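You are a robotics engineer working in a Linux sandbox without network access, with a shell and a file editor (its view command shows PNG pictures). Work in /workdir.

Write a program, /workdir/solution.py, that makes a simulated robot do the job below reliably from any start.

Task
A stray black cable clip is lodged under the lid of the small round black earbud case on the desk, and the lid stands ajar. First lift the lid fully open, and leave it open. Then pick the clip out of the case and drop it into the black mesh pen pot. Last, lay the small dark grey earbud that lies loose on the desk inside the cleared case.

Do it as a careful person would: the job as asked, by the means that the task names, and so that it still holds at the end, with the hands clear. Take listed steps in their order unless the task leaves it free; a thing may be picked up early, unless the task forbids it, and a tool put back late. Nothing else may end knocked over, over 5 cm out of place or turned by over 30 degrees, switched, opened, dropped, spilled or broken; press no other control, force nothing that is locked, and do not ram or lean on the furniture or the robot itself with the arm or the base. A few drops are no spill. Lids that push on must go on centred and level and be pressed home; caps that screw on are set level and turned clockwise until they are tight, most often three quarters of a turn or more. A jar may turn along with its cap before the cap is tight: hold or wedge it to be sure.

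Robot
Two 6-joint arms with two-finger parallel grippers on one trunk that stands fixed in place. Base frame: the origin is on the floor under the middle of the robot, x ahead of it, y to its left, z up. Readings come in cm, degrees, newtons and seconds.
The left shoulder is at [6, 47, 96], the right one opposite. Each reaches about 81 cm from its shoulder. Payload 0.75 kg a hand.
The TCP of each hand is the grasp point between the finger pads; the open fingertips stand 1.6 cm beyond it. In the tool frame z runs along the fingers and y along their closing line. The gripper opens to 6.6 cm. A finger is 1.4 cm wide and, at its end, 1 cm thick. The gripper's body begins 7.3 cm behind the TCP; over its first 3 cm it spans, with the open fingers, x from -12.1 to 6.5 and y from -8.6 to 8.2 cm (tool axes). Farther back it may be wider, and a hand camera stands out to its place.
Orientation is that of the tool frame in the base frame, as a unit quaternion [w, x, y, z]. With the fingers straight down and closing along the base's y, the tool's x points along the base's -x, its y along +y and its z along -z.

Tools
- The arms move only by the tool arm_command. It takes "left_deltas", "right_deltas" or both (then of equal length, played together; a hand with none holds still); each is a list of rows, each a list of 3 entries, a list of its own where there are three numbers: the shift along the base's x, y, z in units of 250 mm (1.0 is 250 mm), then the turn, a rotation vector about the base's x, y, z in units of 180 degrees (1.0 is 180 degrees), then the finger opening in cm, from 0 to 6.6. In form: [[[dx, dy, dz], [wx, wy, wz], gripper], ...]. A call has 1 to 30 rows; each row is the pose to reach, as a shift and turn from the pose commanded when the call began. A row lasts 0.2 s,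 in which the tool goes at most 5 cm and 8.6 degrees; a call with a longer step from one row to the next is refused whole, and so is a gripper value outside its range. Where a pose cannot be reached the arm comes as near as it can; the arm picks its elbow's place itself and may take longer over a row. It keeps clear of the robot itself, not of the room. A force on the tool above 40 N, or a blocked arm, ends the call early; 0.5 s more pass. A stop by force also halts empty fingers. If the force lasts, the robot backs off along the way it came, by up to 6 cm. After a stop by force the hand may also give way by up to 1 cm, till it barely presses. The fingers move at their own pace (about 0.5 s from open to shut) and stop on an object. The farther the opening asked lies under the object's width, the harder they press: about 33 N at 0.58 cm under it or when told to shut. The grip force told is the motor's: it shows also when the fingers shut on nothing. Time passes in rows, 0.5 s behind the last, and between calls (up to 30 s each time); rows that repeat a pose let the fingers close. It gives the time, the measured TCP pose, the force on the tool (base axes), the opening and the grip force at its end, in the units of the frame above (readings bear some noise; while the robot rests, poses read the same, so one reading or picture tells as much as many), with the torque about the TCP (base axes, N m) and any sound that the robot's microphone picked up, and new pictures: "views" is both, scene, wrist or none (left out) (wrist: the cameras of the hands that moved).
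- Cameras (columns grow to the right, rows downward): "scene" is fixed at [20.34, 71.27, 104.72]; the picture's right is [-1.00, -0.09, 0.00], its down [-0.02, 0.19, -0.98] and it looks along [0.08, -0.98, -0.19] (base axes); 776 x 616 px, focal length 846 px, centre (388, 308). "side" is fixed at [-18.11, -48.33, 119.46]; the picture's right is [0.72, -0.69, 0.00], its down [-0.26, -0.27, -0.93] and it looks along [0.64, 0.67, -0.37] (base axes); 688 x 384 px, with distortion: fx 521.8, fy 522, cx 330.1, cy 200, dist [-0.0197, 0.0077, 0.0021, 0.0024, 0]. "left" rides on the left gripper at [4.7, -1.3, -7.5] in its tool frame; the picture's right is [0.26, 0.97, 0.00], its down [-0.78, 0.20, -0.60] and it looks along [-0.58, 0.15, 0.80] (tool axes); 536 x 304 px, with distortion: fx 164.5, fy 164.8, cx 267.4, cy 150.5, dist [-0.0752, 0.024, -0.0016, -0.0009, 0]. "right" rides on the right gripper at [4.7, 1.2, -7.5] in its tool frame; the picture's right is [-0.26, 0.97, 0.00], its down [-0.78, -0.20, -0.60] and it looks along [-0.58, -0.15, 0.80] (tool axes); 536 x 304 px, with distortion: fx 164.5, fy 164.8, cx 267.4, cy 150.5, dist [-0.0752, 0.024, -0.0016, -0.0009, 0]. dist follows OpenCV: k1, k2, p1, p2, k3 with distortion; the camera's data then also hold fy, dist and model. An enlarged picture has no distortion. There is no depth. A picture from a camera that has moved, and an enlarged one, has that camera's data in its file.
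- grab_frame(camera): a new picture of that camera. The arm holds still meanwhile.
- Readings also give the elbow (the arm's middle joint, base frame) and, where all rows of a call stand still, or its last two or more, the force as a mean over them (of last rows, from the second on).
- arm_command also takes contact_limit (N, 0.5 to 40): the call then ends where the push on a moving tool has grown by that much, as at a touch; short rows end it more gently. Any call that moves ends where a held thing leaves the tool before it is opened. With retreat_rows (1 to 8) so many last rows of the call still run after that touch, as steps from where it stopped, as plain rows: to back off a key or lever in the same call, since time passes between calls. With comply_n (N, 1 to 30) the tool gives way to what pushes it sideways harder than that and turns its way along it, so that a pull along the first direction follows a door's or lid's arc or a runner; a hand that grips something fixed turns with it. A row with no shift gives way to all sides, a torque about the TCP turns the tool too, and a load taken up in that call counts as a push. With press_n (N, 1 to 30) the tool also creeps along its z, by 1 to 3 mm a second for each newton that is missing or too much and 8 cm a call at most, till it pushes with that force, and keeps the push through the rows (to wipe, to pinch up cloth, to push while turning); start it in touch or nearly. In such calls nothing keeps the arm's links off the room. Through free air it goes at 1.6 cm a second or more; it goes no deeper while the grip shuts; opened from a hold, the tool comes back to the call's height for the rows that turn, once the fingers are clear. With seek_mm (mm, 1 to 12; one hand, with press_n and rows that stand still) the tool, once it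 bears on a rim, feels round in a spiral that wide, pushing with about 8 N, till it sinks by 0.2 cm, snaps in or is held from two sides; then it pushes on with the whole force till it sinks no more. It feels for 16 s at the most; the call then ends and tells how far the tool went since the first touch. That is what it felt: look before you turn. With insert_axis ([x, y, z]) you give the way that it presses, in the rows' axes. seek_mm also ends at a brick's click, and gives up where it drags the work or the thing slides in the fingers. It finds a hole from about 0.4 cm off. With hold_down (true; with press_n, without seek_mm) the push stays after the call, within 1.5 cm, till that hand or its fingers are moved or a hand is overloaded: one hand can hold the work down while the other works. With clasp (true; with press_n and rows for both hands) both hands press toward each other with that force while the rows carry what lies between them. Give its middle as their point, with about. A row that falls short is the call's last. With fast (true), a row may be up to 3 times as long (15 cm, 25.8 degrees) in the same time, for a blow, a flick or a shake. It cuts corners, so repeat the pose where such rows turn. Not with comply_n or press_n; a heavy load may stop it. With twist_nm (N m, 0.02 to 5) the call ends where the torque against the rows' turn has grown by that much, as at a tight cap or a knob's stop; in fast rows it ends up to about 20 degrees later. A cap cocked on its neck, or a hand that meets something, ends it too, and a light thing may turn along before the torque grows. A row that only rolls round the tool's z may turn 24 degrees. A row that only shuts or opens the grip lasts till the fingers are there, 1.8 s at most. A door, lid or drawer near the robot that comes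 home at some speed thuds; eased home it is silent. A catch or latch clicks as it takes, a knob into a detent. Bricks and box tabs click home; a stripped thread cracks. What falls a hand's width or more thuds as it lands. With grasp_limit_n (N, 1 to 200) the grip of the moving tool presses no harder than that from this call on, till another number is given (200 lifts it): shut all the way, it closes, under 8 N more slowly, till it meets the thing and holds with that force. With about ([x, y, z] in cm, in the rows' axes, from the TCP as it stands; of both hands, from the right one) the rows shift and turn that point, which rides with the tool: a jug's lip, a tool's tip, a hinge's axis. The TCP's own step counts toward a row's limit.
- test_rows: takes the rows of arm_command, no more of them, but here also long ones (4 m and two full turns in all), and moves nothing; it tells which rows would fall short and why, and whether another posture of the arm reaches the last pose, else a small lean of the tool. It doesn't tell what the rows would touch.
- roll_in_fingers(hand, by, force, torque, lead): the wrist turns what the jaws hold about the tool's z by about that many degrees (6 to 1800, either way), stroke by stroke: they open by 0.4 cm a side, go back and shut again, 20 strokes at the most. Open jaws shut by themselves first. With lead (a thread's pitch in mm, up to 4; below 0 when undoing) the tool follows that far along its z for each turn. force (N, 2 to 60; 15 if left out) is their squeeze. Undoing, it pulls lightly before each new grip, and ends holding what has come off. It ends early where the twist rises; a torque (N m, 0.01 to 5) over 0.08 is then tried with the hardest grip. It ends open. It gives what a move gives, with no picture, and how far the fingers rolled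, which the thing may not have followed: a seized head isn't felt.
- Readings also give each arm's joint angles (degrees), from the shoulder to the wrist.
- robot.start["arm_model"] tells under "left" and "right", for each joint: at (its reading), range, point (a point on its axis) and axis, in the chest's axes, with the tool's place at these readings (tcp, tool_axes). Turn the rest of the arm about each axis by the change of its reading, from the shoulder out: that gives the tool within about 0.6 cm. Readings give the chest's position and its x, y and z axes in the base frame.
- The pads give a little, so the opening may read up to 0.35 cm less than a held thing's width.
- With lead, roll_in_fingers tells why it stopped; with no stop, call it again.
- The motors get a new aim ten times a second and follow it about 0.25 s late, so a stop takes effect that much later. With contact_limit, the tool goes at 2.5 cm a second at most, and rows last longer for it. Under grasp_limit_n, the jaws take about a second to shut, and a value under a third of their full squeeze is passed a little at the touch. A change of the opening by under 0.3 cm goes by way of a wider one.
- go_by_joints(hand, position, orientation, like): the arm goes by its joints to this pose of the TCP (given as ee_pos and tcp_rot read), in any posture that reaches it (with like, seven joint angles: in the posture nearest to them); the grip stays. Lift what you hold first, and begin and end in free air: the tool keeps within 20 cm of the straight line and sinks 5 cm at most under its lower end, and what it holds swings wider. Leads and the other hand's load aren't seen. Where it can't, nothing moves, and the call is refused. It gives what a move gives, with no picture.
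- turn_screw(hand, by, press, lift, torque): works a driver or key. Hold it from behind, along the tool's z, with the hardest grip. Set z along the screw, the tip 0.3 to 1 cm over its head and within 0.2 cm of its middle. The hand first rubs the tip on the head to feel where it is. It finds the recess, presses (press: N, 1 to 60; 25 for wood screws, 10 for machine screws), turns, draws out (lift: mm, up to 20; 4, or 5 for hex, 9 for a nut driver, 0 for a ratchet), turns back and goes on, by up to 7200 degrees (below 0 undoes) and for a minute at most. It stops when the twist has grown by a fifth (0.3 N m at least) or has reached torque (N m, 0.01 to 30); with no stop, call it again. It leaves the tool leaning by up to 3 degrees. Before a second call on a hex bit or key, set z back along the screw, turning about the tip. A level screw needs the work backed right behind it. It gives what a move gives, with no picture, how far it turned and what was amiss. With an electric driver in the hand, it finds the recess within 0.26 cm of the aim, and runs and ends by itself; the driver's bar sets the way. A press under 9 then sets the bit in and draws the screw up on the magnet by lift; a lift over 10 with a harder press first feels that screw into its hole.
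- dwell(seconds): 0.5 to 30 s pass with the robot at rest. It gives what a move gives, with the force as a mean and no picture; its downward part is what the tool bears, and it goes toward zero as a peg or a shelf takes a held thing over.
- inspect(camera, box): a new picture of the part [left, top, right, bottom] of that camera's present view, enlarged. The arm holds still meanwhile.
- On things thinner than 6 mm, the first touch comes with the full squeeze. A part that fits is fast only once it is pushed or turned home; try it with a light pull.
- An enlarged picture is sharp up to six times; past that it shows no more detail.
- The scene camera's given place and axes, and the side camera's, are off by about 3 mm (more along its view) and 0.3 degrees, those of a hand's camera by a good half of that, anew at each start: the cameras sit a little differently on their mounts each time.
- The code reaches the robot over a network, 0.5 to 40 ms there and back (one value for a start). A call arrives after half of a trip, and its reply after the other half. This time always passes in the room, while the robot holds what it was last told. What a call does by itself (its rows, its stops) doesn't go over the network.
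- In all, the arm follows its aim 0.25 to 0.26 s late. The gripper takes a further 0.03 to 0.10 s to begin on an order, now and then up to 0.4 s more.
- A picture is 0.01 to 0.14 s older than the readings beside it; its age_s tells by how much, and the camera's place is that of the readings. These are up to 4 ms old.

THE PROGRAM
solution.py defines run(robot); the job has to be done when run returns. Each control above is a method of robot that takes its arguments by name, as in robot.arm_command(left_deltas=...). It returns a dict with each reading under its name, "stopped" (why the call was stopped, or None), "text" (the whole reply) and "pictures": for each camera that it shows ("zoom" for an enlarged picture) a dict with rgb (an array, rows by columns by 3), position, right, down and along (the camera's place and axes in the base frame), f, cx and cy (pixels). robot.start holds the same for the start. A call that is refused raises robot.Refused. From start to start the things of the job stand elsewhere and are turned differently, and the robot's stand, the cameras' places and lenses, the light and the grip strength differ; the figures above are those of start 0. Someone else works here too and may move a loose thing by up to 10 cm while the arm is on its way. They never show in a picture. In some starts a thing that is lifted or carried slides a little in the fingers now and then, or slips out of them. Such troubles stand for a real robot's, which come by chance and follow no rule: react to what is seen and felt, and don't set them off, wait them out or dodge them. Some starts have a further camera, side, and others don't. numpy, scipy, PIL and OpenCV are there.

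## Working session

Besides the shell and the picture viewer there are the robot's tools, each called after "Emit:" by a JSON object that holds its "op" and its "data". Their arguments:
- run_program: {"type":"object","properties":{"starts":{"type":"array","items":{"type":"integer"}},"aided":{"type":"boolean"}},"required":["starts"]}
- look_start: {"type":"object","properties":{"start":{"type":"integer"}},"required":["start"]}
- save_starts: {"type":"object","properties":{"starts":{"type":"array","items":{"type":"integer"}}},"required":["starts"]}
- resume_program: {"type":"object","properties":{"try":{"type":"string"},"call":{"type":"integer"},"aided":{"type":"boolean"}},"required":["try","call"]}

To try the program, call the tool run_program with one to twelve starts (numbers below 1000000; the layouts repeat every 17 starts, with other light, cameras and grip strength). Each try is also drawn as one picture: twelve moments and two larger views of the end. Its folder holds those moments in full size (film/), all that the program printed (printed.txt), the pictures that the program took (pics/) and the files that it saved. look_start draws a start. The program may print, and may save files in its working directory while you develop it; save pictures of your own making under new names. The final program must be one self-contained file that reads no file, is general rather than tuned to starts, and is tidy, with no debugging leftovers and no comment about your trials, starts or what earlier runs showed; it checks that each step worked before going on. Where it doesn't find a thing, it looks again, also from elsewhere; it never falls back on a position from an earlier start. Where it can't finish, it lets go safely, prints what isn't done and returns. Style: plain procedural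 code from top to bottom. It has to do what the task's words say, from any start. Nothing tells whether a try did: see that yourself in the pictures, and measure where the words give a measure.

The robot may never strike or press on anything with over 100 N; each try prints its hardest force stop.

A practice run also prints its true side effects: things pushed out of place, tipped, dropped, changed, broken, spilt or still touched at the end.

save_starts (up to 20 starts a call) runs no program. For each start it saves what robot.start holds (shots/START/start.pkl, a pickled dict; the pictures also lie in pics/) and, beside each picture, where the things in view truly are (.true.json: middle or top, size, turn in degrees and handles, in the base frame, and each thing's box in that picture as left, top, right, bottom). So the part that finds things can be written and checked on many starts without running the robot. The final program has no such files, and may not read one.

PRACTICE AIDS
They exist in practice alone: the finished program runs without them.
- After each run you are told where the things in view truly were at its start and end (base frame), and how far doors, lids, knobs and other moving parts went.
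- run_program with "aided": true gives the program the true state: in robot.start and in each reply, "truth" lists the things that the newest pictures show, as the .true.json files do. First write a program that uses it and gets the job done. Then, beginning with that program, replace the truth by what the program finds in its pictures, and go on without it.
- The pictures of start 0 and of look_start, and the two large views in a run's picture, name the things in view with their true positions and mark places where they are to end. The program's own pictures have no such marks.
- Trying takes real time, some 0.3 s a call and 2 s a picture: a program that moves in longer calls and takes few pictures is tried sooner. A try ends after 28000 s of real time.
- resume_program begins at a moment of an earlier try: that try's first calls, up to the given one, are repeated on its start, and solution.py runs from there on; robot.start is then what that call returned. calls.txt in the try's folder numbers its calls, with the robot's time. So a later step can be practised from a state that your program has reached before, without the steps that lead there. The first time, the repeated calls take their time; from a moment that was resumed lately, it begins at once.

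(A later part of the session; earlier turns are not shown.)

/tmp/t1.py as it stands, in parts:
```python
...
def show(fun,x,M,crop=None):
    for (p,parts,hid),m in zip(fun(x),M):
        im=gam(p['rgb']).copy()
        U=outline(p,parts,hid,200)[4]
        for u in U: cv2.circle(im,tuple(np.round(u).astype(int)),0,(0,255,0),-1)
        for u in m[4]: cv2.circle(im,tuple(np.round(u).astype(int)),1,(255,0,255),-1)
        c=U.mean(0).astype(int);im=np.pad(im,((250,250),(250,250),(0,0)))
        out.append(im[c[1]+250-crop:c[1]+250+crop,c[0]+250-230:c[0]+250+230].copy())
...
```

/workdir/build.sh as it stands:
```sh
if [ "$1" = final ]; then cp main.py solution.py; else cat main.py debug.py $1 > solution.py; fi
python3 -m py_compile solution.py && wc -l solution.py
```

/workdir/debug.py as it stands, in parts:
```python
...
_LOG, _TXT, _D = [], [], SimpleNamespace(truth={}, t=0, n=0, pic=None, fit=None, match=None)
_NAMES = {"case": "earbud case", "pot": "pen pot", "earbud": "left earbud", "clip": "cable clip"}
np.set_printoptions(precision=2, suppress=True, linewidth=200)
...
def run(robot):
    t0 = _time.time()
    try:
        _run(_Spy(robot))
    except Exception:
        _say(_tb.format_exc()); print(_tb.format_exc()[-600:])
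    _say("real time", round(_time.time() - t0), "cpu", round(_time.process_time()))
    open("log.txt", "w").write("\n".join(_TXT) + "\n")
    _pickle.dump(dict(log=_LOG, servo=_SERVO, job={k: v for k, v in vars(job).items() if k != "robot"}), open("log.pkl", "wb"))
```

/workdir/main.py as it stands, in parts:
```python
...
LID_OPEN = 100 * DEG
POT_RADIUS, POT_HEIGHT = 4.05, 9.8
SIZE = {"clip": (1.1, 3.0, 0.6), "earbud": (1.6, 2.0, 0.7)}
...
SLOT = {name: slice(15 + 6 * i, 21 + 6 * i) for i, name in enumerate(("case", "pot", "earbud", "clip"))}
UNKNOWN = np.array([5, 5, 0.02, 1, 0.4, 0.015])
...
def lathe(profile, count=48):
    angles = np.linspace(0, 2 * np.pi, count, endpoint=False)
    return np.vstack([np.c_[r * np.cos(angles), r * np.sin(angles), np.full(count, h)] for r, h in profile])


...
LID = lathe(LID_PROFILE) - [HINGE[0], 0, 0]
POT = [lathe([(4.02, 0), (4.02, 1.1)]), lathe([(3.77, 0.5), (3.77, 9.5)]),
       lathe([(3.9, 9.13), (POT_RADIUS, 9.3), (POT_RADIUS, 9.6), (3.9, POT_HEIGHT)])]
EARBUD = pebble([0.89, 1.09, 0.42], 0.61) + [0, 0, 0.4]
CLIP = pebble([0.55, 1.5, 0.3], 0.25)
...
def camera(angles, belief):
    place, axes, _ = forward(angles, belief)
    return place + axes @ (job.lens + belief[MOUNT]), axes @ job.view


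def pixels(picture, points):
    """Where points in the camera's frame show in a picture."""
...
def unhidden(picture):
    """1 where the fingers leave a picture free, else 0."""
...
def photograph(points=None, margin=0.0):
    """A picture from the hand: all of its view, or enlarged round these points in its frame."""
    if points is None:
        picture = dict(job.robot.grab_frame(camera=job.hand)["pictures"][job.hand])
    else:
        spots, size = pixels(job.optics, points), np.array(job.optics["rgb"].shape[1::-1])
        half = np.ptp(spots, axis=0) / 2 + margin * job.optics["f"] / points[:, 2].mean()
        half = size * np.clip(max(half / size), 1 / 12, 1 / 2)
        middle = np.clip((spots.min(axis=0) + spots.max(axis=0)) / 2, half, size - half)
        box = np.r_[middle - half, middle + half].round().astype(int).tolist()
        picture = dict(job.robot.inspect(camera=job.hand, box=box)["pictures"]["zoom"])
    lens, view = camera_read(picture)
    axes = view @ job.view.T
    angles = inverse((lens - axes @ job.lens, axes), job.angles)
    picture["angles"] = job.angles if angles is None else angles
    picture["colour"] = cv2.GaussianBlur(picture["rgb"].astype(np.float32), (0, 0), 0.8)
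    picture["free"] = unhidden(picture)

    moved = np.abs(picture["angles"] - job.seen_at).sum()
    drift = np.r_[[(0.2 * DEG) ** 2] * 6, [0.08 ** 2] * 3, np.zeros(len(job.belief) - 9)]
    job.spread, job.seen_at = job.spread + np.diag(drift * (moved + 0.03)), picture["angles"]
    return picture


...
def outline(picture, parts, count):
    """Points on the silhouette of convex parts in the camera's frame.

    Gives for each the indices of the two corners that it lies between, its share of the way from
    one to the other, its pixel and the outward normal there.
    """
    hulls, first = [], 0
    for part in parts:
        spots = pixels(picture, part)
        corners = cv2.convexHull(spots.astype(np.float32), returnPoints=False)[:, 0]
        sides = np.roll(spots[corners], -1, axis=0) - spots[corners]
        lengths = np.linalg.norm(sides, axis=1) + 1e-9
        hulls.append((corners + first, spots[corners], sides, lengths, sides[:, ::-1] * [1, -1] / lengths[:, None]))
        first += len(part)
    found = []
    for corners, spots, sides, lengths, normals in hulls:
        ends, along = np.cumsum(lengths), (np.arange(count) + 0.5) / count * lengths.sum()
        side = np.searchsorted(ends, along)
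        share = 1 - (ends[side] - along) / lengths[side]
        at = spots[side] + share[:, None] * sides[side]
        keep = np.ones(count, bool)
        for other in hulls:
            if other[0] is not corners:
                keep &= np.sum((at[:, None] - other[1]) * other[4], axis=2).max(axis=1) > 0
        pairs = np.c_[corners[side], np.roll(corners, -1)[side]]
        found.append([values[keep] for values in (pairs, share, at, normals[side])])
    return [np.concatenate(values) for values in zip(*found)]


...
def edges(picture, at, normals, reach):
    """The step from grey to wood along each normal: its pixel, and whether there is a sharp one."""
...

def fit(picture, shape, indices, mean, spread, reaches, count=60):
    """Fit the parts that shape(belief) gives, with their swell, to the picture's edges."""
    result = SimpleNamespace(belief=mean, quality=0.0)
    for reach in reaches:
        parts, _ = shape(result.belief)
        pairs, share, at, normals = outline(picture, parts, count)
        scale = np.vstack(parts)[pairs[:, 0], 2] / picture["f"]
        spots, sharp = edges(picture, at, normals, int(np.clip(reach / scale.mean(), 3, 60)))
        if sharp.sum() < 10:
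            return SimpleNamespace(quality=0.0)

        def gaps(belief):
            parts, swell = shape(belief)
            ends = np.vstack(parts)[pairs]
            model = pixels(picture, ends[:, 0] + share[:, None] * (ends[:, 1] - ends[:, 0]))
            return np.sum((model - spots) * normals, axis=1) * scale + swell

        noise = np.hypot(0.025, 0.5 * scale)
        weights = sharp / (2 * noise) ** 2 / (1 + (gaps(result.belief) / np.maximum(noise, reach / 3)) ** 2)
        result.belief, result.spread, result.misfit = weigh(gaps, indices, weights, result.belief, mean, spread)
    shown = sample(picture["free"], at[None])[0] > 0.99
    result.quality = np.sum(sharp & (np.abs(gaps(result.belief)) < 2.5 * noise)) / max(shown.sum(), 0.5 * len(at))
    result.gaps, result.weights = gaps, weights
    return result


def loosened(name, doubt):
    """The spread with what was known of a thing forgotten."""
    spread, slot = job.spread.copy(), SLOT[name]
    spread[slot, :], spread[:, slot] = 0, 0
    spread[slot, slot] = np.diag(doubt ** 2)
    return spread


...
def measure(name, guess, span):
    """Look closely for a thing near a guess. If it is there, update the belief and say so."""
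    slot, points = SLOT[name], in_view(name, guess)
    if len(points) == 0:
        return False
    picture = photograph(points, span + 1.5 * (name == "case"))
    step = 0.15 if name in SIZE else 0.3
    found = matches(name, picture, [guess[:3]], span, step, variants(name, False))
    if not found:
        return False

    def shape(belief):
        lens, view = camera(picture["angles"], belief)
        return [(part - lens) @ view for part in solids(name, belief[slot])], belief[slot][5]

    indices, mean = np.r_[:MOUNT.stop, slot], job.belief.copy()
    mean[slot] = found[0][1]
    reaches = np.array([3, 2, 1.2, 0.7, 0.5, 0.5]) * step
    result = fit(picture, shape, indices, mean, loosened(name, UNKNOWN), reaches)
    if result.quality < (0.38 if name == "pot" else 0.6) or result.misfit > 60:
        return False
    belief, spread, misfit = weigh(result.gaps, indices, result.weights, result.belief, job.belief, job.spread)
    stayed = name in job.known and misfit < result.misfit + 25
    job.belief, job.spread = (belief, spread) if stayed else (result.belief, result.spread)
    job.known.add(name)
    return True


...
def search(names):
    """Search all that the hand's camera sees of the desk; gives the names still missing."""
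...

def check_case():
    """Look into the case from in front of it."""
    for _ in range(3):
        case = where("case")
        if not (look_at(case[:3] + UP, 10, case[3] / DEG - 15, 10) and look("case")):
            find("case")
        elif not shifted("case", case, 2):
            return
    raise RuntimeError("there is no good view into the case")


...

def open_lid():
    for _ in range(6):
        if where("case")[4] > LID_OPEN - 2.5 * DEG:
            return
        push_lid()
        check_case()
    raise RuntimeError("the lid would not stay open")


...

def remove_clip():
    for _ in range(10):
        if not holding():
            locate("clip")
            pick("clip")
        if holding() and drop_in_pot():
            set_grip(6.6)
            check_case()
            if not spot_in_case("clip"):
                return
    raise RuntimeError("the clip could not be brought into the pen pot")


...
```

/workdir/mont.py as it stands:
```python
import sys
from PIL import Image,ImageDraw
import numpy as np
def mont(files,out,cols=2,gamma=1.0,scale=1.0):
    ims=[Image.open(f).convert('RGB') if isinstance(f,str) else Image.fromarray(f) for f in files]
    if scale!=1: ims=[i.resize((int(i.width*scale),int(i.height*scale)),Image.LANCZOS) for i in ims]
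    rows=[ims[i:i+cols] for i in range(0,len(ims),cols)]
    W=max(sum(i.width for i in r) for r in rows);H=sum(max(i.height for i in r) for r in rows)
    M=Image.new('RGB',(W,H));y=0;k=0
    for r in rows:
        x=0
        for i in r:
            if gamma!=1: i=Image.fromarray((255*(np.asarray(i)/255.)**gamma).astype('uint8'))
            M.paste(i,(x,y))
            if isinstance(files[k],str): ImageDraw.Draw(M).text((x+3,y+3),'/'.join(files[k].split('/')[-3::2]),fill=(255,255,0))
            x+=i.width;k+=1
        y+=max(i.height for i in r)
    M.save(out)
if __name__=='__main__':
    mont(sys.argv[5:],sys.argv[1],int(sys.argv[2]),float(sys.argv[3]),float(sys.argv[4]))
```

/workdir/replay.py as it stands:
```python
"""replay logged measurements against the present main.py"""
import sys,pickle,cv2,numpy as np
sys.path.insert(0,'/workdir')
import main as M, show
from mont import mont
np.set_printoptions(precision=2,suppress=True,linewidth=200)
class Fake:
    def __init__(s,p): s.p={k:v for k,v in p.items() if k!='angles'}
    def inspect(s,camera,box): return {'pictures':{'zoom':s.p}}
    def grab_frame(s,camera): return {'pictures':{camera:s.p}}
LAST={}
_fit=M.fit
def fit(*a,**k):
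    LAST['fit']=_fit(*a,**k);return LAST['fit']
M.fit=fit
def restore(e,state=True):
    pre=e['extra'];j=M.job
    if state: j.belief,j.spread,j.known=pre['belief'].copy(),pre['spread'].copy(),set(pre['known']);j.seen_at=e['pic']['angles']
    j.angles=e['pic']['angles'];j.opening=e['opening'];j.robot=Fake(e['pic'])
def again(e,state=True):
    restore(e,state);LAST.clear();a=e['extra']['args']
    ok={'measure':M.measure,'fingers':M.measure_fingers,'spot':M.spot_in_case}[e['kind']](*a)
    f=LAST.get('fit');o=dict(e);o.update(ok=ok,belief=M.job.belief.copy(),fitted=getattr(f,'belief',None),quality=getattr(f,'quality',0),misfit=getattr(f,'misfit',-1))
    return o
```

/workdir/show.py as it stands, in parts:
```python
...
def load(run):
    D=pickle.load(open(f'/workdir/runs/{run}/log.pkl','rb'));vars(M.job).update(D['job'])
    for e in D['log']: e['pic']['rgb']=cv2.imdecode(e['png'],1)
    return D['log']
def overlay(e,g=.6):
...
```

```bash
cd /workdir; python3 - <<'E'
s=open('main.py').read()
def rep(a,b,n=1):
    global s
    assert s.count(a)==n,(a,s.count(a))
    s=s.replace(a,b)
rep('''POT = [lathe([(4.02, 0), (4.02, 1.1)]), lathe([(3.77, 0.5), (3.77, 9.5)]),
       lathe([(3.9, 9.13), (POT_RADIUS, 9.3), (POT_RADIUS, 9.6), (3.9, POT_HEIGHT)])]
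''','''POT = [lathe([(4.02, 0), (4.02, 1.1)]), lathe([(3.9, 9.13), (POT_RADIUS, 9.3), (POT_RADIUS, 9.6), (3.9, POT_HEIGHT)]),
       lathe([(3.8, 0.5), (3.8, 9.5)])]
''')
rep('''    """Points on the silhouette of convex parts in the camera's frame.
''','''    """Points on the silhouette of one or two convex parts in the camera's frame; a third (mesh) only hides.
''')
rep('normals in hulls:\n        ends','normals in hulls[:2]:\n        ends')
open('main.py','w').write(s)
E
cat > /tmp/x.py <<'E'
import sys;sys.path.insert(0,'.')
from replay import *
ims=[]
for run in ('008_start0','009_start2','010_start2','010_start5','011_start5'):
    L=show.load(run)
    for e in L:
        if e['kind']=='measure' and e['name']=='pot':
                o=again(e);b=o['fitted']
                print(run,e['n'],f"q {o['quality']:.2f} mis {o['misfit']:.0f} {b[M.SLOT['pot']][:2]-e['truth']['pen pot']['centre'][:2] if b is not None and 'pen pot' in e['truth'] else ''}", b[M.SLOT['pot']][5].round(3) if b is not None else '')
                if o['quality']>.3: ims.append(show.overlay(o))
mont(ims[:16],'/tmp/a.png',4,1,.7)
E
python3 < /tmp/x.py
```

```text
008_start0 5 q 0.93 mis 5 [1.43 2.02] -0.001
008_start0 13 q 0.00 mis -1  
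008_start0 18 q 0.00 mis -1  
008_start0 27 q 0.88 mis 2 [0.85 1.18] 0.0
009_start2 5 q 0.18 mis 7 [ 4.39 49.85] 0.001
009_start2 6 q 0.57 mis 3 [-2.83 -2.51] 0.0
009_start2 17 q 0.68 mis 5 [-0.9  -0.05] 0.0
009_start2 26 q 0.46 mis 6 [ 0.13 -0.41] 0.001
010_start2 5 q 0.66 mis 7 [-3.11 -1.82] 0.002
010_start2 6 q 0.11 mis 7 [ 4.32 49.86] 0.0
010_start2 14 q 0.20 mis 10 [25.96  3.35] -0.0
010_start2 15 q 0.25 mis 16 [29.44 13.82] -0.002
010_start2 16 q 0.54 mis 6 [-2.75 -0.14] 0.002
010_start2 20 q 0.18 mis 9 [15.76  0.67] 0.0
010_start2 21 q 0.21 mis 15 [28.43 15.75] -0.002
010_start2 22 q 0.17 mis 4 [24.52 38.31] 0.0
010_start2 23 q 0.07 mis 5 [25.39  7.66] 0.0
010_start2 26 q 0.25 mis 9 [27.6   2.75] -0.0
010_start2 27 q 0.27 mis 8 [27.78  4.4 ] -0.0
010_start2 30 q 0.66 mis 9 [-0.95 -0.17] 0.002
010_start2 33 q 0.59 mis 6 [-0.97 -0.77] 0.004
010_start2 42 q 0.26 mis 6 [ 0.34 -0.82] 0.002
010_start2 47 q 0.94 mis 5 [-0.17 -0.33] 0.004
010_start5 5 q 0.14 mis 6 [ 4.66 51.08] 0.001
010_start5 6 q 0.26 mis 3 [ 3.23 28.94] -0.001
010_start5 11 q 0.91 mis 7 [0.16 0.6 ] 0.003
011_start5 5 q 0.00 mis -1  
011_start5 6 q 0.08 mis 8 [ 4.58 50.56] 0.001
011_start5 11 q 0.91 mis 7 [0.22 0.6 ] 0.003
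011_start5 59 q 0.31 mis 26 [0.27 0.17] 0.005
011_start5 61 q 0.38 mis 9 [0.68 0.13] 0.003
011_start5 63 q 0.33 mis 11 [ 0.41 -0.12] 0.004
011_start5 68 q 0.20 mis 6 [ 0.71 -0.84] 0.002
```

```bash
cd /workdir; cat > /tmp/x.py <<'E'
import sys;sys.path.insert(0,'.')
from replay import *
ims=[]
L=show.load('011_start5')
for e in L:
    if e['kind']=='measure' and e['name']=='pot' and e['n']>50:
        o=again(e);ims.append(show.overlay(o))
        print(e['n'],e['pic']['f'],e['pic'].get('dist'),e['extra']['belief'][M.SLOT['pot']],M.LAST if 0 else '')
mont(ims[:4],'/tmp/a.png',2,1,1.45)
E
python3 < /tmp/x.py
```

```text
59 392.4 None [ 41.81 -11.31  75.3   -0.15   0.     0.01] 
61 389.3 None [ 41.81 -11.31  75.3   -0.15   0.     0.01] 
63 294.4 None [ 41.87 -11.17  75.3   -0.21   0.     0.01] 
68 355.7 None [ 41.86 -11.18  75.3   -0.12   0.     0.01] 
```

View /tmp/a.png

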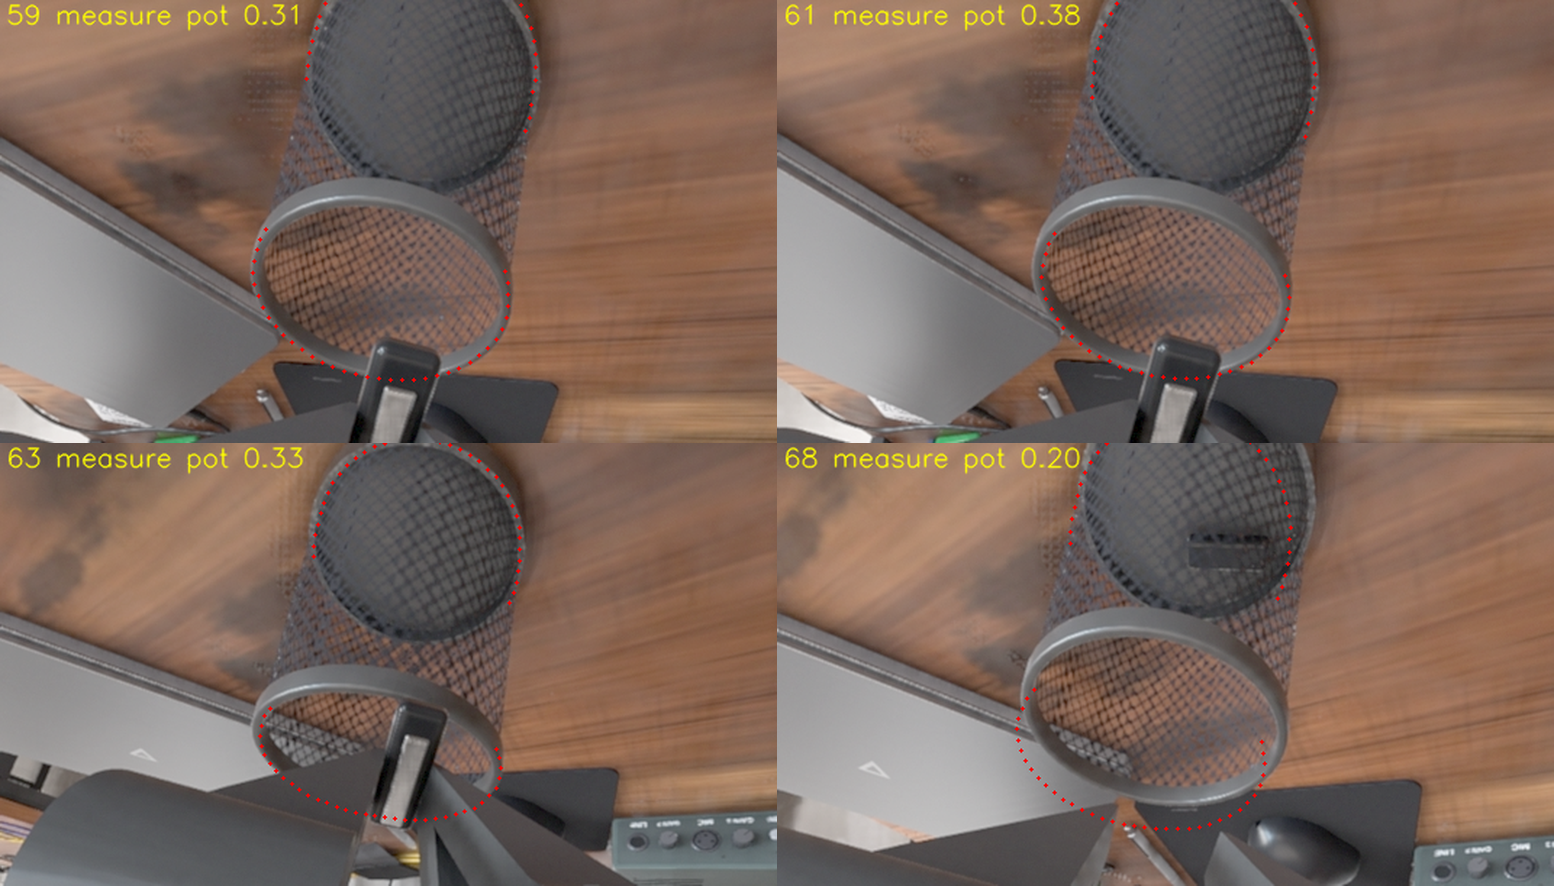

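```bash
cd /workdir; cat > /tmp/x.py <<'E'
import sys;sys.path.insert(0,'.')
from replay import *
from scipy.optimize import least_squares
ims=[]
for run,ns in (('011_start5',(11,59,61,63,68)),('010_start2',(16,30,33,47)),('008_start0',(5,27))):
  L=show.load(run)
  for e in L:
    if e['kind']=='measure' and e['name']=='pot' and e['n'] in ns:
        restore(e);p=dict(e['pic']);p['colour']=cv2.GaussianBlur(p['rgb'].astype(np.float32),(0,0),.8);p['free']=M.unhidden(p)
        b=e['fitted'];lens,view=M.camera(p['angles'],b);th=b[M.SLOT['pot']]
        def parts(v):
            P=[M.lathe([(4.02,0),(4.02,1.1)],96),M.lathe([(3.9+v[3],9.13),(4.05+v[3],9.3),(4.05+v[3],9.6),(3.9+v[3],9.8)],96)]
            return [(a+th[:3]+v[:3]-lens)@view for a in P]
        v=np.zeros(4)
        for reach in (.8,.6,.4,.3,.2,.15):
            pairs,share,at,n=M.outline(p,parts(v),120);sc=np.vstack(parts(v))[pairs[:,0],2]/p['f']
            spots,sharp=M.edges(p,at,n,max(3,int(reach/sc.mean())))
            def g(v):
                ends=np.vstack(parts(v))[pairs];m=M.pixels(p,ends[:,0]+share[:,None]*(ends[:,1]-ends[:,0]))
                return (np.sum((m-spots)*n,1)*sc)[sharp]
            v=least_squares(g,v,loss='cauchy',f_scale=reach/3).x
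        print(run,e['n'],v,'med',np.median(abs(g(v))).round(3),(abs(g(v))<.08).sum(),len(at),'dist',np.linalg.norm(th[:3]-lens).round(1))
        im=(255*(p['rgb']/255.)**.6).astype('uint8')
        for u in M.outline(p,parts(v),60)[2]: cv2.circle(im,(int(round(u[0])),int(round(u[1]))),1,(0,255,0),-1)
        ims.append(im)
mont(ims[1:7],'/tmp/a.png',3,1,.95)
E
python3 < /tmp/x.py
```

```text
011_start5 11 [ 0.04 -0.07 -0.13  0.04] med 0.032 107 209 dist 41.1
011_start5 59 [-0.52  0.32  0.31  0.03] med 0.039 107 215 dist 27.0
011_start5 61 [-0.4   0.15  0.13  0.03] med 0.035 105 213 dist 26.8
011_start5 63 [-0.33  0.09 -0.42 -0.03] med 0.044 100 240 dist 20.8
011_start5 68 [ 0.05 -0.04 -0.14 -0.02] med 0.037 89 219 dist 23.8
010_start2 16 [ 0.09 -0.33 -0.56  0.06] med 0.051 86 197 dist 40.6
010_start2 30 [ 0.06 -0.04 -0.13  0.03] med 0.023 117 201 dist 33.2
010_start2 33 [ 0.01 -0.17 -0.19  0.09] med 0.029 130 240 dist 44.5
010_start2 47 [ 0.22 -0.24 -0.24  0.  ] med 0.025 97 240 dist 27.8
008_start0 5 [ 0.03 -0.06 -0.09  0.  ] med 0.024 130 194 dist 51.0
008_start0 27 [ 0.49 -0.5  -0.41  0.  ] med 0.021 98 240 dist 31.0
```

```bash
cd /workdir; cat > /tmp/x.py <<'E'
import sys;sys.path.insert(0,'.')
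import re
src=open('main.py').read()
import replay,show
from replay import *
logs={run:None for run in ('008_start0','009_start2','010_start2','010_start5','011_start5')}
def test(tag,subs):
    s=src
    for a,b in subs:
        assert a in s,a
        s=s.replace(a,b)
    exec(s,M.__dict__);replay._fit=M.fit;M.fit=replay.fit
    T,F,E=[],[],[]
    for run in logs:
        for e in show.load(run):
            if e['kind']=='measure' and e['name']=='pot' and 'pen pot' in e['truth']:
                g=e['extra']['args'][1][:2];o=again(e)
                if o['quality']==0: continue
                (T if np.linalg.norm(g-e['truth']['pen pot']['centre'][:2])<5 else F).append(o['quality'])
    print(tag,'T',np.sort(T).round(2),'F',np.sort(F)[::-1][:4].round(2))
R=[('POT_RADIUS, POT_HEIGHT = 4.05','POT_RADIUS, POT_HEIGHT = 4.08')]
A=[('hulls[:2]','hulls')];B=[(',\n       lathe([(3.8, 0.5), (3.8, 9.5)])]',']')]
N=[('np.hypot(0.025, 0.5 * scale)','np.hypot(0.06, 0.5 * scale)')]
BL=[('(0, 0), 0.8)','(0, 0), 1.6)')]
for t,s in (('A',A),('B',B),('C',[]),('AN',A+N),('BN',B+N),('CN',N),('BNblur',B+N+BL),('ANblur',A+N+BL)): test(t,R+s)
E
python3 < /tmp/x.py
```

```text
A T [0.29 0.31 0.42 0.45 0.46 0.48 0.53 0.54 0.54 0.59 0.64 0.69 0.71 0.72 0.75 0.78 0.89] F [0.35 0.26 0.23 0.22]
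B T [0.4  0.45 0.46 0.47 0.51 0.62 0.64 0.65 0.66 0.66 0.66 0.68 0.75 0.78 0.8  0.86] F [0.44 0.19 0.16 0.15]
C T [0.02 0.34 0.36 0.44 0.52 0.52 0.54 0.56 0.56 0.57 0.64 0.66 0.88 0.91 0.91 0.94 0.96] F [0.26 0.26 0.25 0.22]
AN T [0.39 0.42 0.46 0.59 0.63 0.64 0.64 0.65 0.66 0.7  0.74 0.74 0.76 0.82 0.94 0.94 0.97] F [0.38 0.34 0.33 0.33]
BN T [0.45 0.51 0.58 0.62 0.64 0.74 0.75 0.75 0.77 0.77 0.8  0.8  0.81 0.86 0.87 0.94] F [0.35 0.31 0.29 0.29]
CN T [0.19 0.37 0.39 0.51 0.58 0.61 0.67 0.68 0.69 0.7  0.7  0.71 0.94 0.96 0.96 0.96 0.97] F [0.41 0.39 0.37 0.33]
BNblur T [0.46 0.51 0.6  0.61 0.62 0.72 0.72 0.75 0.75 0.77 0.77 0.78 0.8  0.83 0.83 0.93] F [0.33 0.33 0.28 0.22]
ANblur T [0.23 0.44 0.45 0.52 0.61 0.63 0.64 0.67 0.7  0.7  0.72 0.76 0.77 0.79 0.83 0.93 0.94 0.96] F [0.38 0.35 0.34 0.34]
```

```bash
cd /workdir; python3 - <<'E'
s=open('main.py').read()
def rep(a,b,n=1):
    global s
    assert s.count(a)==n,(a,s.count(a))
    s=s.replace(a,b)
rep(',\n       lathe([(3.8, 0.5), (3.8, 9.5)])]',']')
rep('POT_RADIUS, POT_HEIGHT = 4.05','POT_RADIUS, POT_HEIGHT = 4.08')
rep('''    """Points on the silhouette of one or two convex parts in the camera's frame; a third (mesh) only hides.
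''','''    """Points on the silhouette of convex parts in the camera's frame.
''')
rep('hulls[:2]','hulls')
rep('def fit(picture, shape, indices, mean, spread, reaches, count=60):','def fit(picture, shape, indices, mean, spread, reaches, count=60, rough=0.025):')
rep('np.hypot(0.025, 0.5 * scale)','np.hypot(rough, 0.5 * scale)')
rep('''    result = fit(picture, shape, indices, mean, loosened(name, UNKNOWN), reaches)
    if result.quality < (0.38 if name == "pot" else 0.6) or result.misfit > 60:
''','''    rough, least = (0.06, 0.45) if name == "pot" else (0.025, 0.6)
    result = fit(picture, shape, indices, mean, loosened(name, UNKNOWN), reaches, rough=rough)
    if result.quality < least or result.misfit > 60:
''')
open('main.py','w').write(s)
E
sh build.sh
cat > summ.py <<'E'
"""python3 summ.py RUNPREFIX : condensed log"""
import sys,glob,re
for d in sorted(glob.glob(f'runs/{sys.argv[1]}*')):
    print('#####',d)
    held=False
    for l in open(d+'/log.txt'):
        l=re.sub(r' off \[.*','',l.rstrip());l=l.replace('np.float64','');l=re.sub(r'(\.\d\d)\d+',r'\1',l)
        keep=False
        if 'grip 0 ->' in l: held=float(l.split('->')[1].split()[0])>.3; keep=held or 'lid' not in last
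        elif ' grip ' in l: held=False
        if 'TRUTH' in l:
            a,b=[eval(x) for x in re.findall(r'\[[-\d., ]+\]',l[12:])[:2]]
            dist=sum((p-q)**2 for p,q in zip(a,b))**.5
            keep=dist>.7 and not (held and ('clip' in l or 'left earbud' in l) and b[2]>76.9)
        elif '==' in l: last=l; keep=not any(k in l for k in ('search','check_case','survey','open_lid','remove_clip','stow'))
        elif any(k in l for k in ('STOPPED','REFUSED','Error','travel False','move False','choose','real time','TEXT','spot')): keep=True
        elif 'measure' in l and ' no ' in l and 'search' not in last: keep=True
        elif 'travel True' in l or 'move True' in l:
            m=[float(x) for x in re.search(r'miss \[([^\]]*)\]',l).group(1).split()];F=eval(re.search(r'F (\[[^\]]*\])',l).group(1))
            keep=max(map(abs,m))>(.8 if 'travel' in l else .55) or sum(f*f for f in F)**.5>31
        if keep: print(l[:170])
E
```

```text
1003 solution.py
```

Emit:
{"op": "run_program", "data": {"starts": [0,1,3,10], "aided": true}}

```text
start 0: the program ran to its end; ended at 188 s after 111 calls; force stops 0; side effects: none; picture: runs/012_start0/film.png
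truly, at the start (base frame, cm): earbud case lid middle [38.8, 10.0, 78.8], turned to 24.8 degrees (shut 0.0, open 100.0); cable clip middle [38.1, 10.0, 76.4], turned -90.0 degrees; pen pot middle [39.7, -10.9, 80.2], turned -82.0 degrees; left earbud middle [31.0, -9.4, 75.6], turned -5.0 degrees; earbud case well top [38.1, 10.0, 76.1], turned -100.0 degrees; earbud case middle [38.1, 10.0, 75.9], turned -90.0 degrees; bench side speaker power button middle [62.2, -27.1, 96.8], slid to -0.0 (shut 0.0, open 0.2); bench side speaker level knob middle [56.1, -41.2, 97.0], turned to 135.0 degrees (shut 0.0, open 270.0)
truly, at the end (base frame, cm): earbud case lid middle [43.5, 9.6, 79.8], turned to 100.0 degrees (shut 0.0, open 100.0); cable clip middle [40.2, -11.5, 76.0], turned -60.0 degrees; pen pot middle [39.7, -10.9, 80.2], turned -82.0 degrees; left earbud middle [38.8, 9.6, 76.4], turned 90.0 degrees; earbud case well top [38.7, 9.8, 76.1], turned -102.0 degrees; earbud case middle [38.7, 9.8, 75.9], turned -92.0 degrees; sticky note pad middle [64.6, 21.8, 75.7], turned -87.0 degrees; volume knob middle [69.6, 7.8, 77.8], turned to 0.0 degrees (shut 0.0, open 270.0); clear pen middle [62.7, 29.8, 76.3], turned -68.0 degrees; bench side speaker level knob middle [56.1, -41.2, 97.0], turned to 135.0 degrees (shut 0.0, open 270.0); mic gain knob middle [69.5, 0.8, 78.0], turned to 0.0 degrees (shut 0.0, open 270.0); line gain knob middle [69.4, -3.7, 78.0], turned to 0.0 degrees (shut 0.0, open 270.0); usb adapter middle [73.7, 10.4, 91.8], turned -98.0 degrees; jack adapter middle [73.8, 17.7, 91.9], turned -40.0 degrees; grey laptop lid middle [45.8, -40.0, 77.0], turned to -0.0 degrees (shut 0.0, open 105.0); grey laptop middle [45.8, -40.1, 75.9], turned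 -147.0 degrees
truly, parts that move: earbud case lid turns from 0 (shut) to 100 (open) degrees: 24.8 at the start, 24.8 to 100 on the way, 100 at the end; bench side speaker power button slides from 0 (shut) to 2 (open) mm: -0 at the start, -0 to -0 on the way, -0 at the end; bench side speaker level knob turns from 0 (shut) to 270 (open) degrees: 135 at the start, 135 to 135 on the way, 135 at the end; grey laptop lid turns from 0 (shut) to 105 (open) degrees: -0 at the start, -0 to -0 on the way, -0 at the end; laptop second ctrl key slides from 0 (shut) to 1 (open) mm: -0 at the start, -0 to -0 on the way, -0 at the end; laptop fn key slides from 0 (shut) to 1 (open) mm: -0 at the start, -0 to -0 on the way, -0 at the end; laptop second alt key slides from 0 (shut) to 1 (open) mm: -0 at the start, -0 to -0 on the way, -0 at the end; laptop second shift key slides from 0 (shut) to 1 (open) mm: -0 at the start, -0 to -0 on the way, -0 at the end

start 1: the program ran to its end; ended at 179 s after 96 calls; force stops 0; side effects: none; picture: runs/012_start1/film.png
truly, at the start (base frame, cm): earbud case lid middle [37.8, 15.0, 78.8], turned to 24.8 degrees (shut 0.0, open 100.0); cable clip middle [37.1, 15.0, 76.4], turned -90.0 degrees; pen pot middle [30.4, -2.6, 80.2], turned 157.0 degrees; left earbud middle [35.2, 6.1, 75.6], turned 97.0 degrees; earbud case well top [37.1, 15.0, 76.1], turned -100.0 degrees; earbud case middle [37.1, 15.0, 75.9], turned -90.0 degrees; bench side speaker power button middle [57.2, -22.1, 96.8], slid to -0.0 (shut 0.0, open 0.2); monitor screen middle [72.8, 18.6, 108.2], turned to -0.0 degrees (shut 0.0, open 16.0); jack adapter middle [68.9, 22.7, 91.9], turned -40.0 degrees; bench side speaker level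 knob middle [51.1, -36.2, 97.0], turned to 135.0 degrees (shut 0.0, open 270.0); usb adapter middle [68.7, 15.4, 91.8], turned -98.0 degrees; line gain knob middle [64.4, 1.2, 78.0], turned to 0.0 degrees (shut 0.0, open 270.0); tube cap middle [67.2, -17.9, 91.6], turned -76.0 degrees; mic gain knob middle [64.5, 5.7, 78.0], turned to 0.0 degrees (shut 0.0, open 270.0); mouse middle [62.8, -10.3, 77.4], turned -66.0 degrees
truly, at the end (base frame, cm): earbud case lid middle [42.1, 14.3, 79.8], turned to 100.0 degrees (shut 0.0, open 100.0); cable clip middle [30.4, -2.6, 76.0], turned -30.0 degrees; pen pot middle [30.4, -2.6, 80.2], turned 157.0 degrees; left earbud middle [37.2, 14.1, 76.4], turned -121.0 degrees; earbud case well top [37.3, 14.2, 76.1], turned -99.0 degrees; earbud case middle [37.3, 14.2, 75.9], turned -89.0 degrees; sticky note pad middle [59.6, 26.8, 75.7], turned -87.0 degrees; bench side speaker level knob middle [51.1, -36.2, 97.0], turned to 135.0 degrees (shut 0.0, open 270.0); volume knob middle [64.6, 12.7, 77.8], turned to 0.0 degrees (shut 0.0, open 270.0); clear pen middle [57.7, 34.8, 76.3], turned -68.0 degrees; mic gain knob middle [64.5, 5.7, 78.0], turned to 0.0 degrees (shut 0.0, open 270.0); line gain knob middle [64.4, 1.2, 78.0], turned to 0.0 degrees (shut 0.0, open 270.0); usb adapter middle [68.7, 15.4, 91.8], turned -98.0 degrees; jack adapter middle [68.9, 22.7, 91.9], turned -40.0 degrees; grey laptop lid middle [40.7, -35.0, 77.0], turned to -0.0 degrees (shut 0.0, open 105.0); audio interface middle [70.2, 6.0, 77.7], turned -92.0 degrees
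truly, parts that move: earbud case lid turns from 0 (shut) to 100 (open) degrees: 24.8 at the start, 24.8 to 100 on the way, 100 at the end; bench side speaker power button slides from 0 (shut) to 2 (open) mm: -0 at the start, -0 to -0 on the way, -0 at the end; monitor screen turns from 0 (shut) to 16 (open) degrees: -0 at the start, -0 to -0 on the way, -0 at the end; bench side speaker level knob turns from 0 (shut) to 270 (open) degrees: 135 at the start, 135 to 135 on the way, 135 at the end; line gain knob turns from 0 (shut) to 270 (open) degrees: 0 at the start, 0 to 0 on the way, 0 at the end; mic gain knob turns from 0 (shut) to 270 (open) degrees: 0 at the start, 0 to 0 on the way, 0 at the end; grey laptop lid turns from 0 (shut) to 105 (open) degrees: -0 at the start, -0 to -0 on the way, -0 at the end; laptop second ctrl key slides from 0 (shut) to 1 (open) mm: -0 at the start, -0 to -0 on the way, -0 at the end

start 3: the program ran to its end; ended at 186 s after 101 calls; force stops 0; side effects: none; picture: runs/012_start3/film.png
truly, at the start (base frame, cm): earbud case lid middle [45.7, 9.9, 78.8], turned to 24.8 degrees (shut 0.0, open 100.0); cable clip middle [45.0, 9.9, 76.4], turned -90.0 degrees; pen pot middle [37.6, -8.9, 80.2], turned -74.0 degrees; left earbud middle [56.7, 9.7, 75.6], turned -93.0 degrees; earbud case well top [45.0, 9.9, 76.1], turned -100.0 degrees; earbud case middle [45.0, 9.9, 75.9], turned -90.0 degrees; laptop second alt key middle [48.7, 36.5, 76.6], slid to -0.0 (shut 0.0, open 0.1); laptop fn key middle [50.6, 34.4, 76.6], slid to -0.0 (shut 0.0, open 0.1); laptop second ctrl key middle [52.8, 31.9, 76.6], slid to -0.0 (shut 0.0, open 0.1); laptop space key middle [44.0, 41.8, 76.6], slid to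 -0.0 (shut 0.0, open 0.1)
truly, at the end (base frame, cm): earbud case lid middle [50.8, 9.8, 79.8], turned to 99.5 degrees (shut 0.0, open 100.0); cable clip middle [38.9, -9.8, 76.2], turned 60.0 degrees; pen pot middle [37.6, -8.9, 80.2], turned -74.0 degrees; left earbud middle [45.9, 10.0, 76.4], turned -61.0 degrees; earbud case well top [46.0, 9.8, 76.1], turned -101.0 degrees; earbud case middle [46.0, 9.8, 75.9], turned -91.0 degrees; clear pen middle [62.7, 14.8, 76.3], turned -68.0 degrees; sticky note pad middle [64.6, 6.8, 75.7], turned -87.0 degrees; laptop second ctrl key middle [52.8, 31.9, 76.6], slid to -0.0 (shut 0.0, open 0.1); red video plug middle [59.6, 27.2, 76.0], turned 42.0 degrees; laptop fn key middle [50.6, 34.4, 76.6], slid to -0.0 (shut 0.0, open 0.1); laptop second shift key middle [53.7, 33.7, 76.6], slid to -0.0 (shut 0.0, open 0.1); laptop second alt key middle [48.7, 36.5, 76.6], slid to -0.0 (shut 0.0, open 0.1); laptop enter key middle [55.4, 34.6, 76.6], slid to -0.0 (shut 0.0, open 0.1); laptop slash key middle [51.4, 36.3, 76.6], slid to -0.0 (shut 0.0, open 0.1); silver usb plug middle [62.7, 30.6, 76.0], turned 42.0 degrees
truly, parts that move: earbud case lid turns from 0 (shut) to 100 (open) degrees: 24.8 at the start, 24.8 to 100 on the way, 99.5 at the end; laptop second alt key slides from 0 (shut) to 1 (open) mm: -0 at the start, -0 to -0 on the way, -0 at the end; laptop fn key slides from 0 (shut) to 1 (open) mm: -0 at the start, -0 to -0 on the way, -0 at the end; laptop second ctrl key slides from 0 (shut) to 1 (open) mm: -0 at the start, -0 to -0 on the way, -0 at the end; laptop space key slides from 0 (shut) to 1 (open) mm: -0 at the start, -0 to -0 on the way, -0 at the end; bench side speaker level knob turns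 from 0 (shut) to 270 (open) degrees: 135 at the start, 135 to 135 on the way, 135 at the end; bench side speaker power button slides from 0 (shut) to 2 (open) mm: -0 at the start, -0 to -0 on the way, -0 at the end; grey laptop lid turns from 0 (shut) to 105 (open) degrees: -0 at the start, -0 to -0 on the way, -0 at the end

start 10: the program ran to its end; ended at 173 s after 99 calls; force stops 0; side effects: none; picture: runs/012_start10/film.png
truly, at the start (base frame, cm): earbud case lid middle [40.7, 28.0, 78.8], turned to 24.8 degrees (shut 0.0, open 100.0); cable clip middle [40.0, 28.0, 76.4], turned -90.0 degrees; pen pot middle [36.1, 17.9, 80.2], turned 104.0 degrees; left earbud middle [28.4, 17.0, 75.6], turned -73.0 degrees; earbud case well top [40.0, 28.0, 76.1], turned -100.0 degrees; bench side speaker level knob middle [51.1, -41.2, 97.0], turned to 135.0 degrees (shut 0.0, open 270.0); bench side speaker power button middle [57.2, -27.1, 96.8], slid to -0.0 (shut 0.0, open 0.2); grey laptop lid middle [40.8, -40.0, 77.0], turned to -0.0 degrees (shut 0.0, open 105.0); grey laptop middle [40.8, -40.1, 75.9], turned -147.0 degrees; isolation pad middle [66.6, -39.3, 92.5], turned -112.0 degrees; bench side speaker middle [67.4, -39.6, 111.2], turned -112.0 degrees; receipt middle [60.4, -45.7, 75.4]; grey laptop charging plug middle [59.3, -36.5, 76.0], turned 123.0 degrees; tube cap middle [67.2, -22.9, 91.6], turned -76.0 degrees; lighter middle [66.4, -43.4, 75.9], turned -78.0 degrees; earbud case middle [40.0, 28.0, 75.9], turned -90.0 degrees
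truly, at the end (base frame, cm): earbud case lid middle [45.7, 28.0, 79.8], turned to 100.0 degrees (shut 0.0, open 100.0); cable clip middle [35.6, 18.0, 76.0], turned -30.0 degrees; pen pot middle [36.1, 17.9, 80.2], turned 105.0 degrees; left earbud middle [40.7, 28.5, 76.4], turned 178.0 degrees; earbud case well top [40.9, 28.2, 76.1], turned -102.0 degrees; earbud case middle [40.9, 28.2, 75.9], turned -92.0 degrees; clear pen middle [57.7, 29.8, 76.3], turned -68.0 degrees; laptop second ctrl key middle [47.8, 46.9, 76.6], slid to -0.0 (shut 0.0, open 0.1); red video plug middle [54.6, 42.2, 76.0], turned 42.0 degrees; laptop fn key middle [45.6, 49.4, 76.6], slid to -0.0 (shut 0.0, open 0.1); laptop second shift key middle [48.7, 48.7, 76.6], slid to -0.0 (shut 0.0, open 0.1); sticky note pad middle [59.6, 21.8, 75.7], turned -87.0 degrees; laptop second alt key middle [43.7, 51.5, 76.6], slid to -0.0 (shut 0.0, open 0.1); laptop slash key middle [46.4, 51.3, 76.6], slid to -0.0 (shut 0.0, open 0.1); laptop enter key middle [50.4, 49.6, 76.6], slid to -0.0 (shut 0.0, open 0.1); laptop full stop key middle [45.1, 52.7, 76.6], slid to -0.0 (shut 0.0, open 0.1)
truly, parts that move: earbud case lid turns from 0 (shut) to 100 (open) degrees: 24.8 at the start, 24.8 to 100 on the way, 100 at the end; bench side speaker level knob turns from 0 (shut) to 270 (open) degrees: 135 at the start, 135 to 135 on the way, 135 at the end; bench side speaker power button slides from 0 (shut) to 2 (open) mm: -0 at the start, -0 to -0 on the way, -0 at the end; grey laptop lid turns from 0 (shut) to 105 (open) degrees: -0 at the start, -0 to -0 on the way, -0 at the end; laptop second alt key slides from 0 (shut) to 1 (open) mm: -0 at the start, -0 to -0 on the way, -0 at the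 end; laptop space key slides from 0 (shut) to 1 (open) mm: -0 at the start, -0 to -0 on the way, -0 at the end; laptop fn key slides from 0 (shut) to 1 (open) mm: -0 at the start, -0 to -0 on the way, -0 at the end; laptop second ctrl key slides from 0 (shut) to 1 (open) mm: -0 at the start, -0 to -0 on the way, -0 at the end
```

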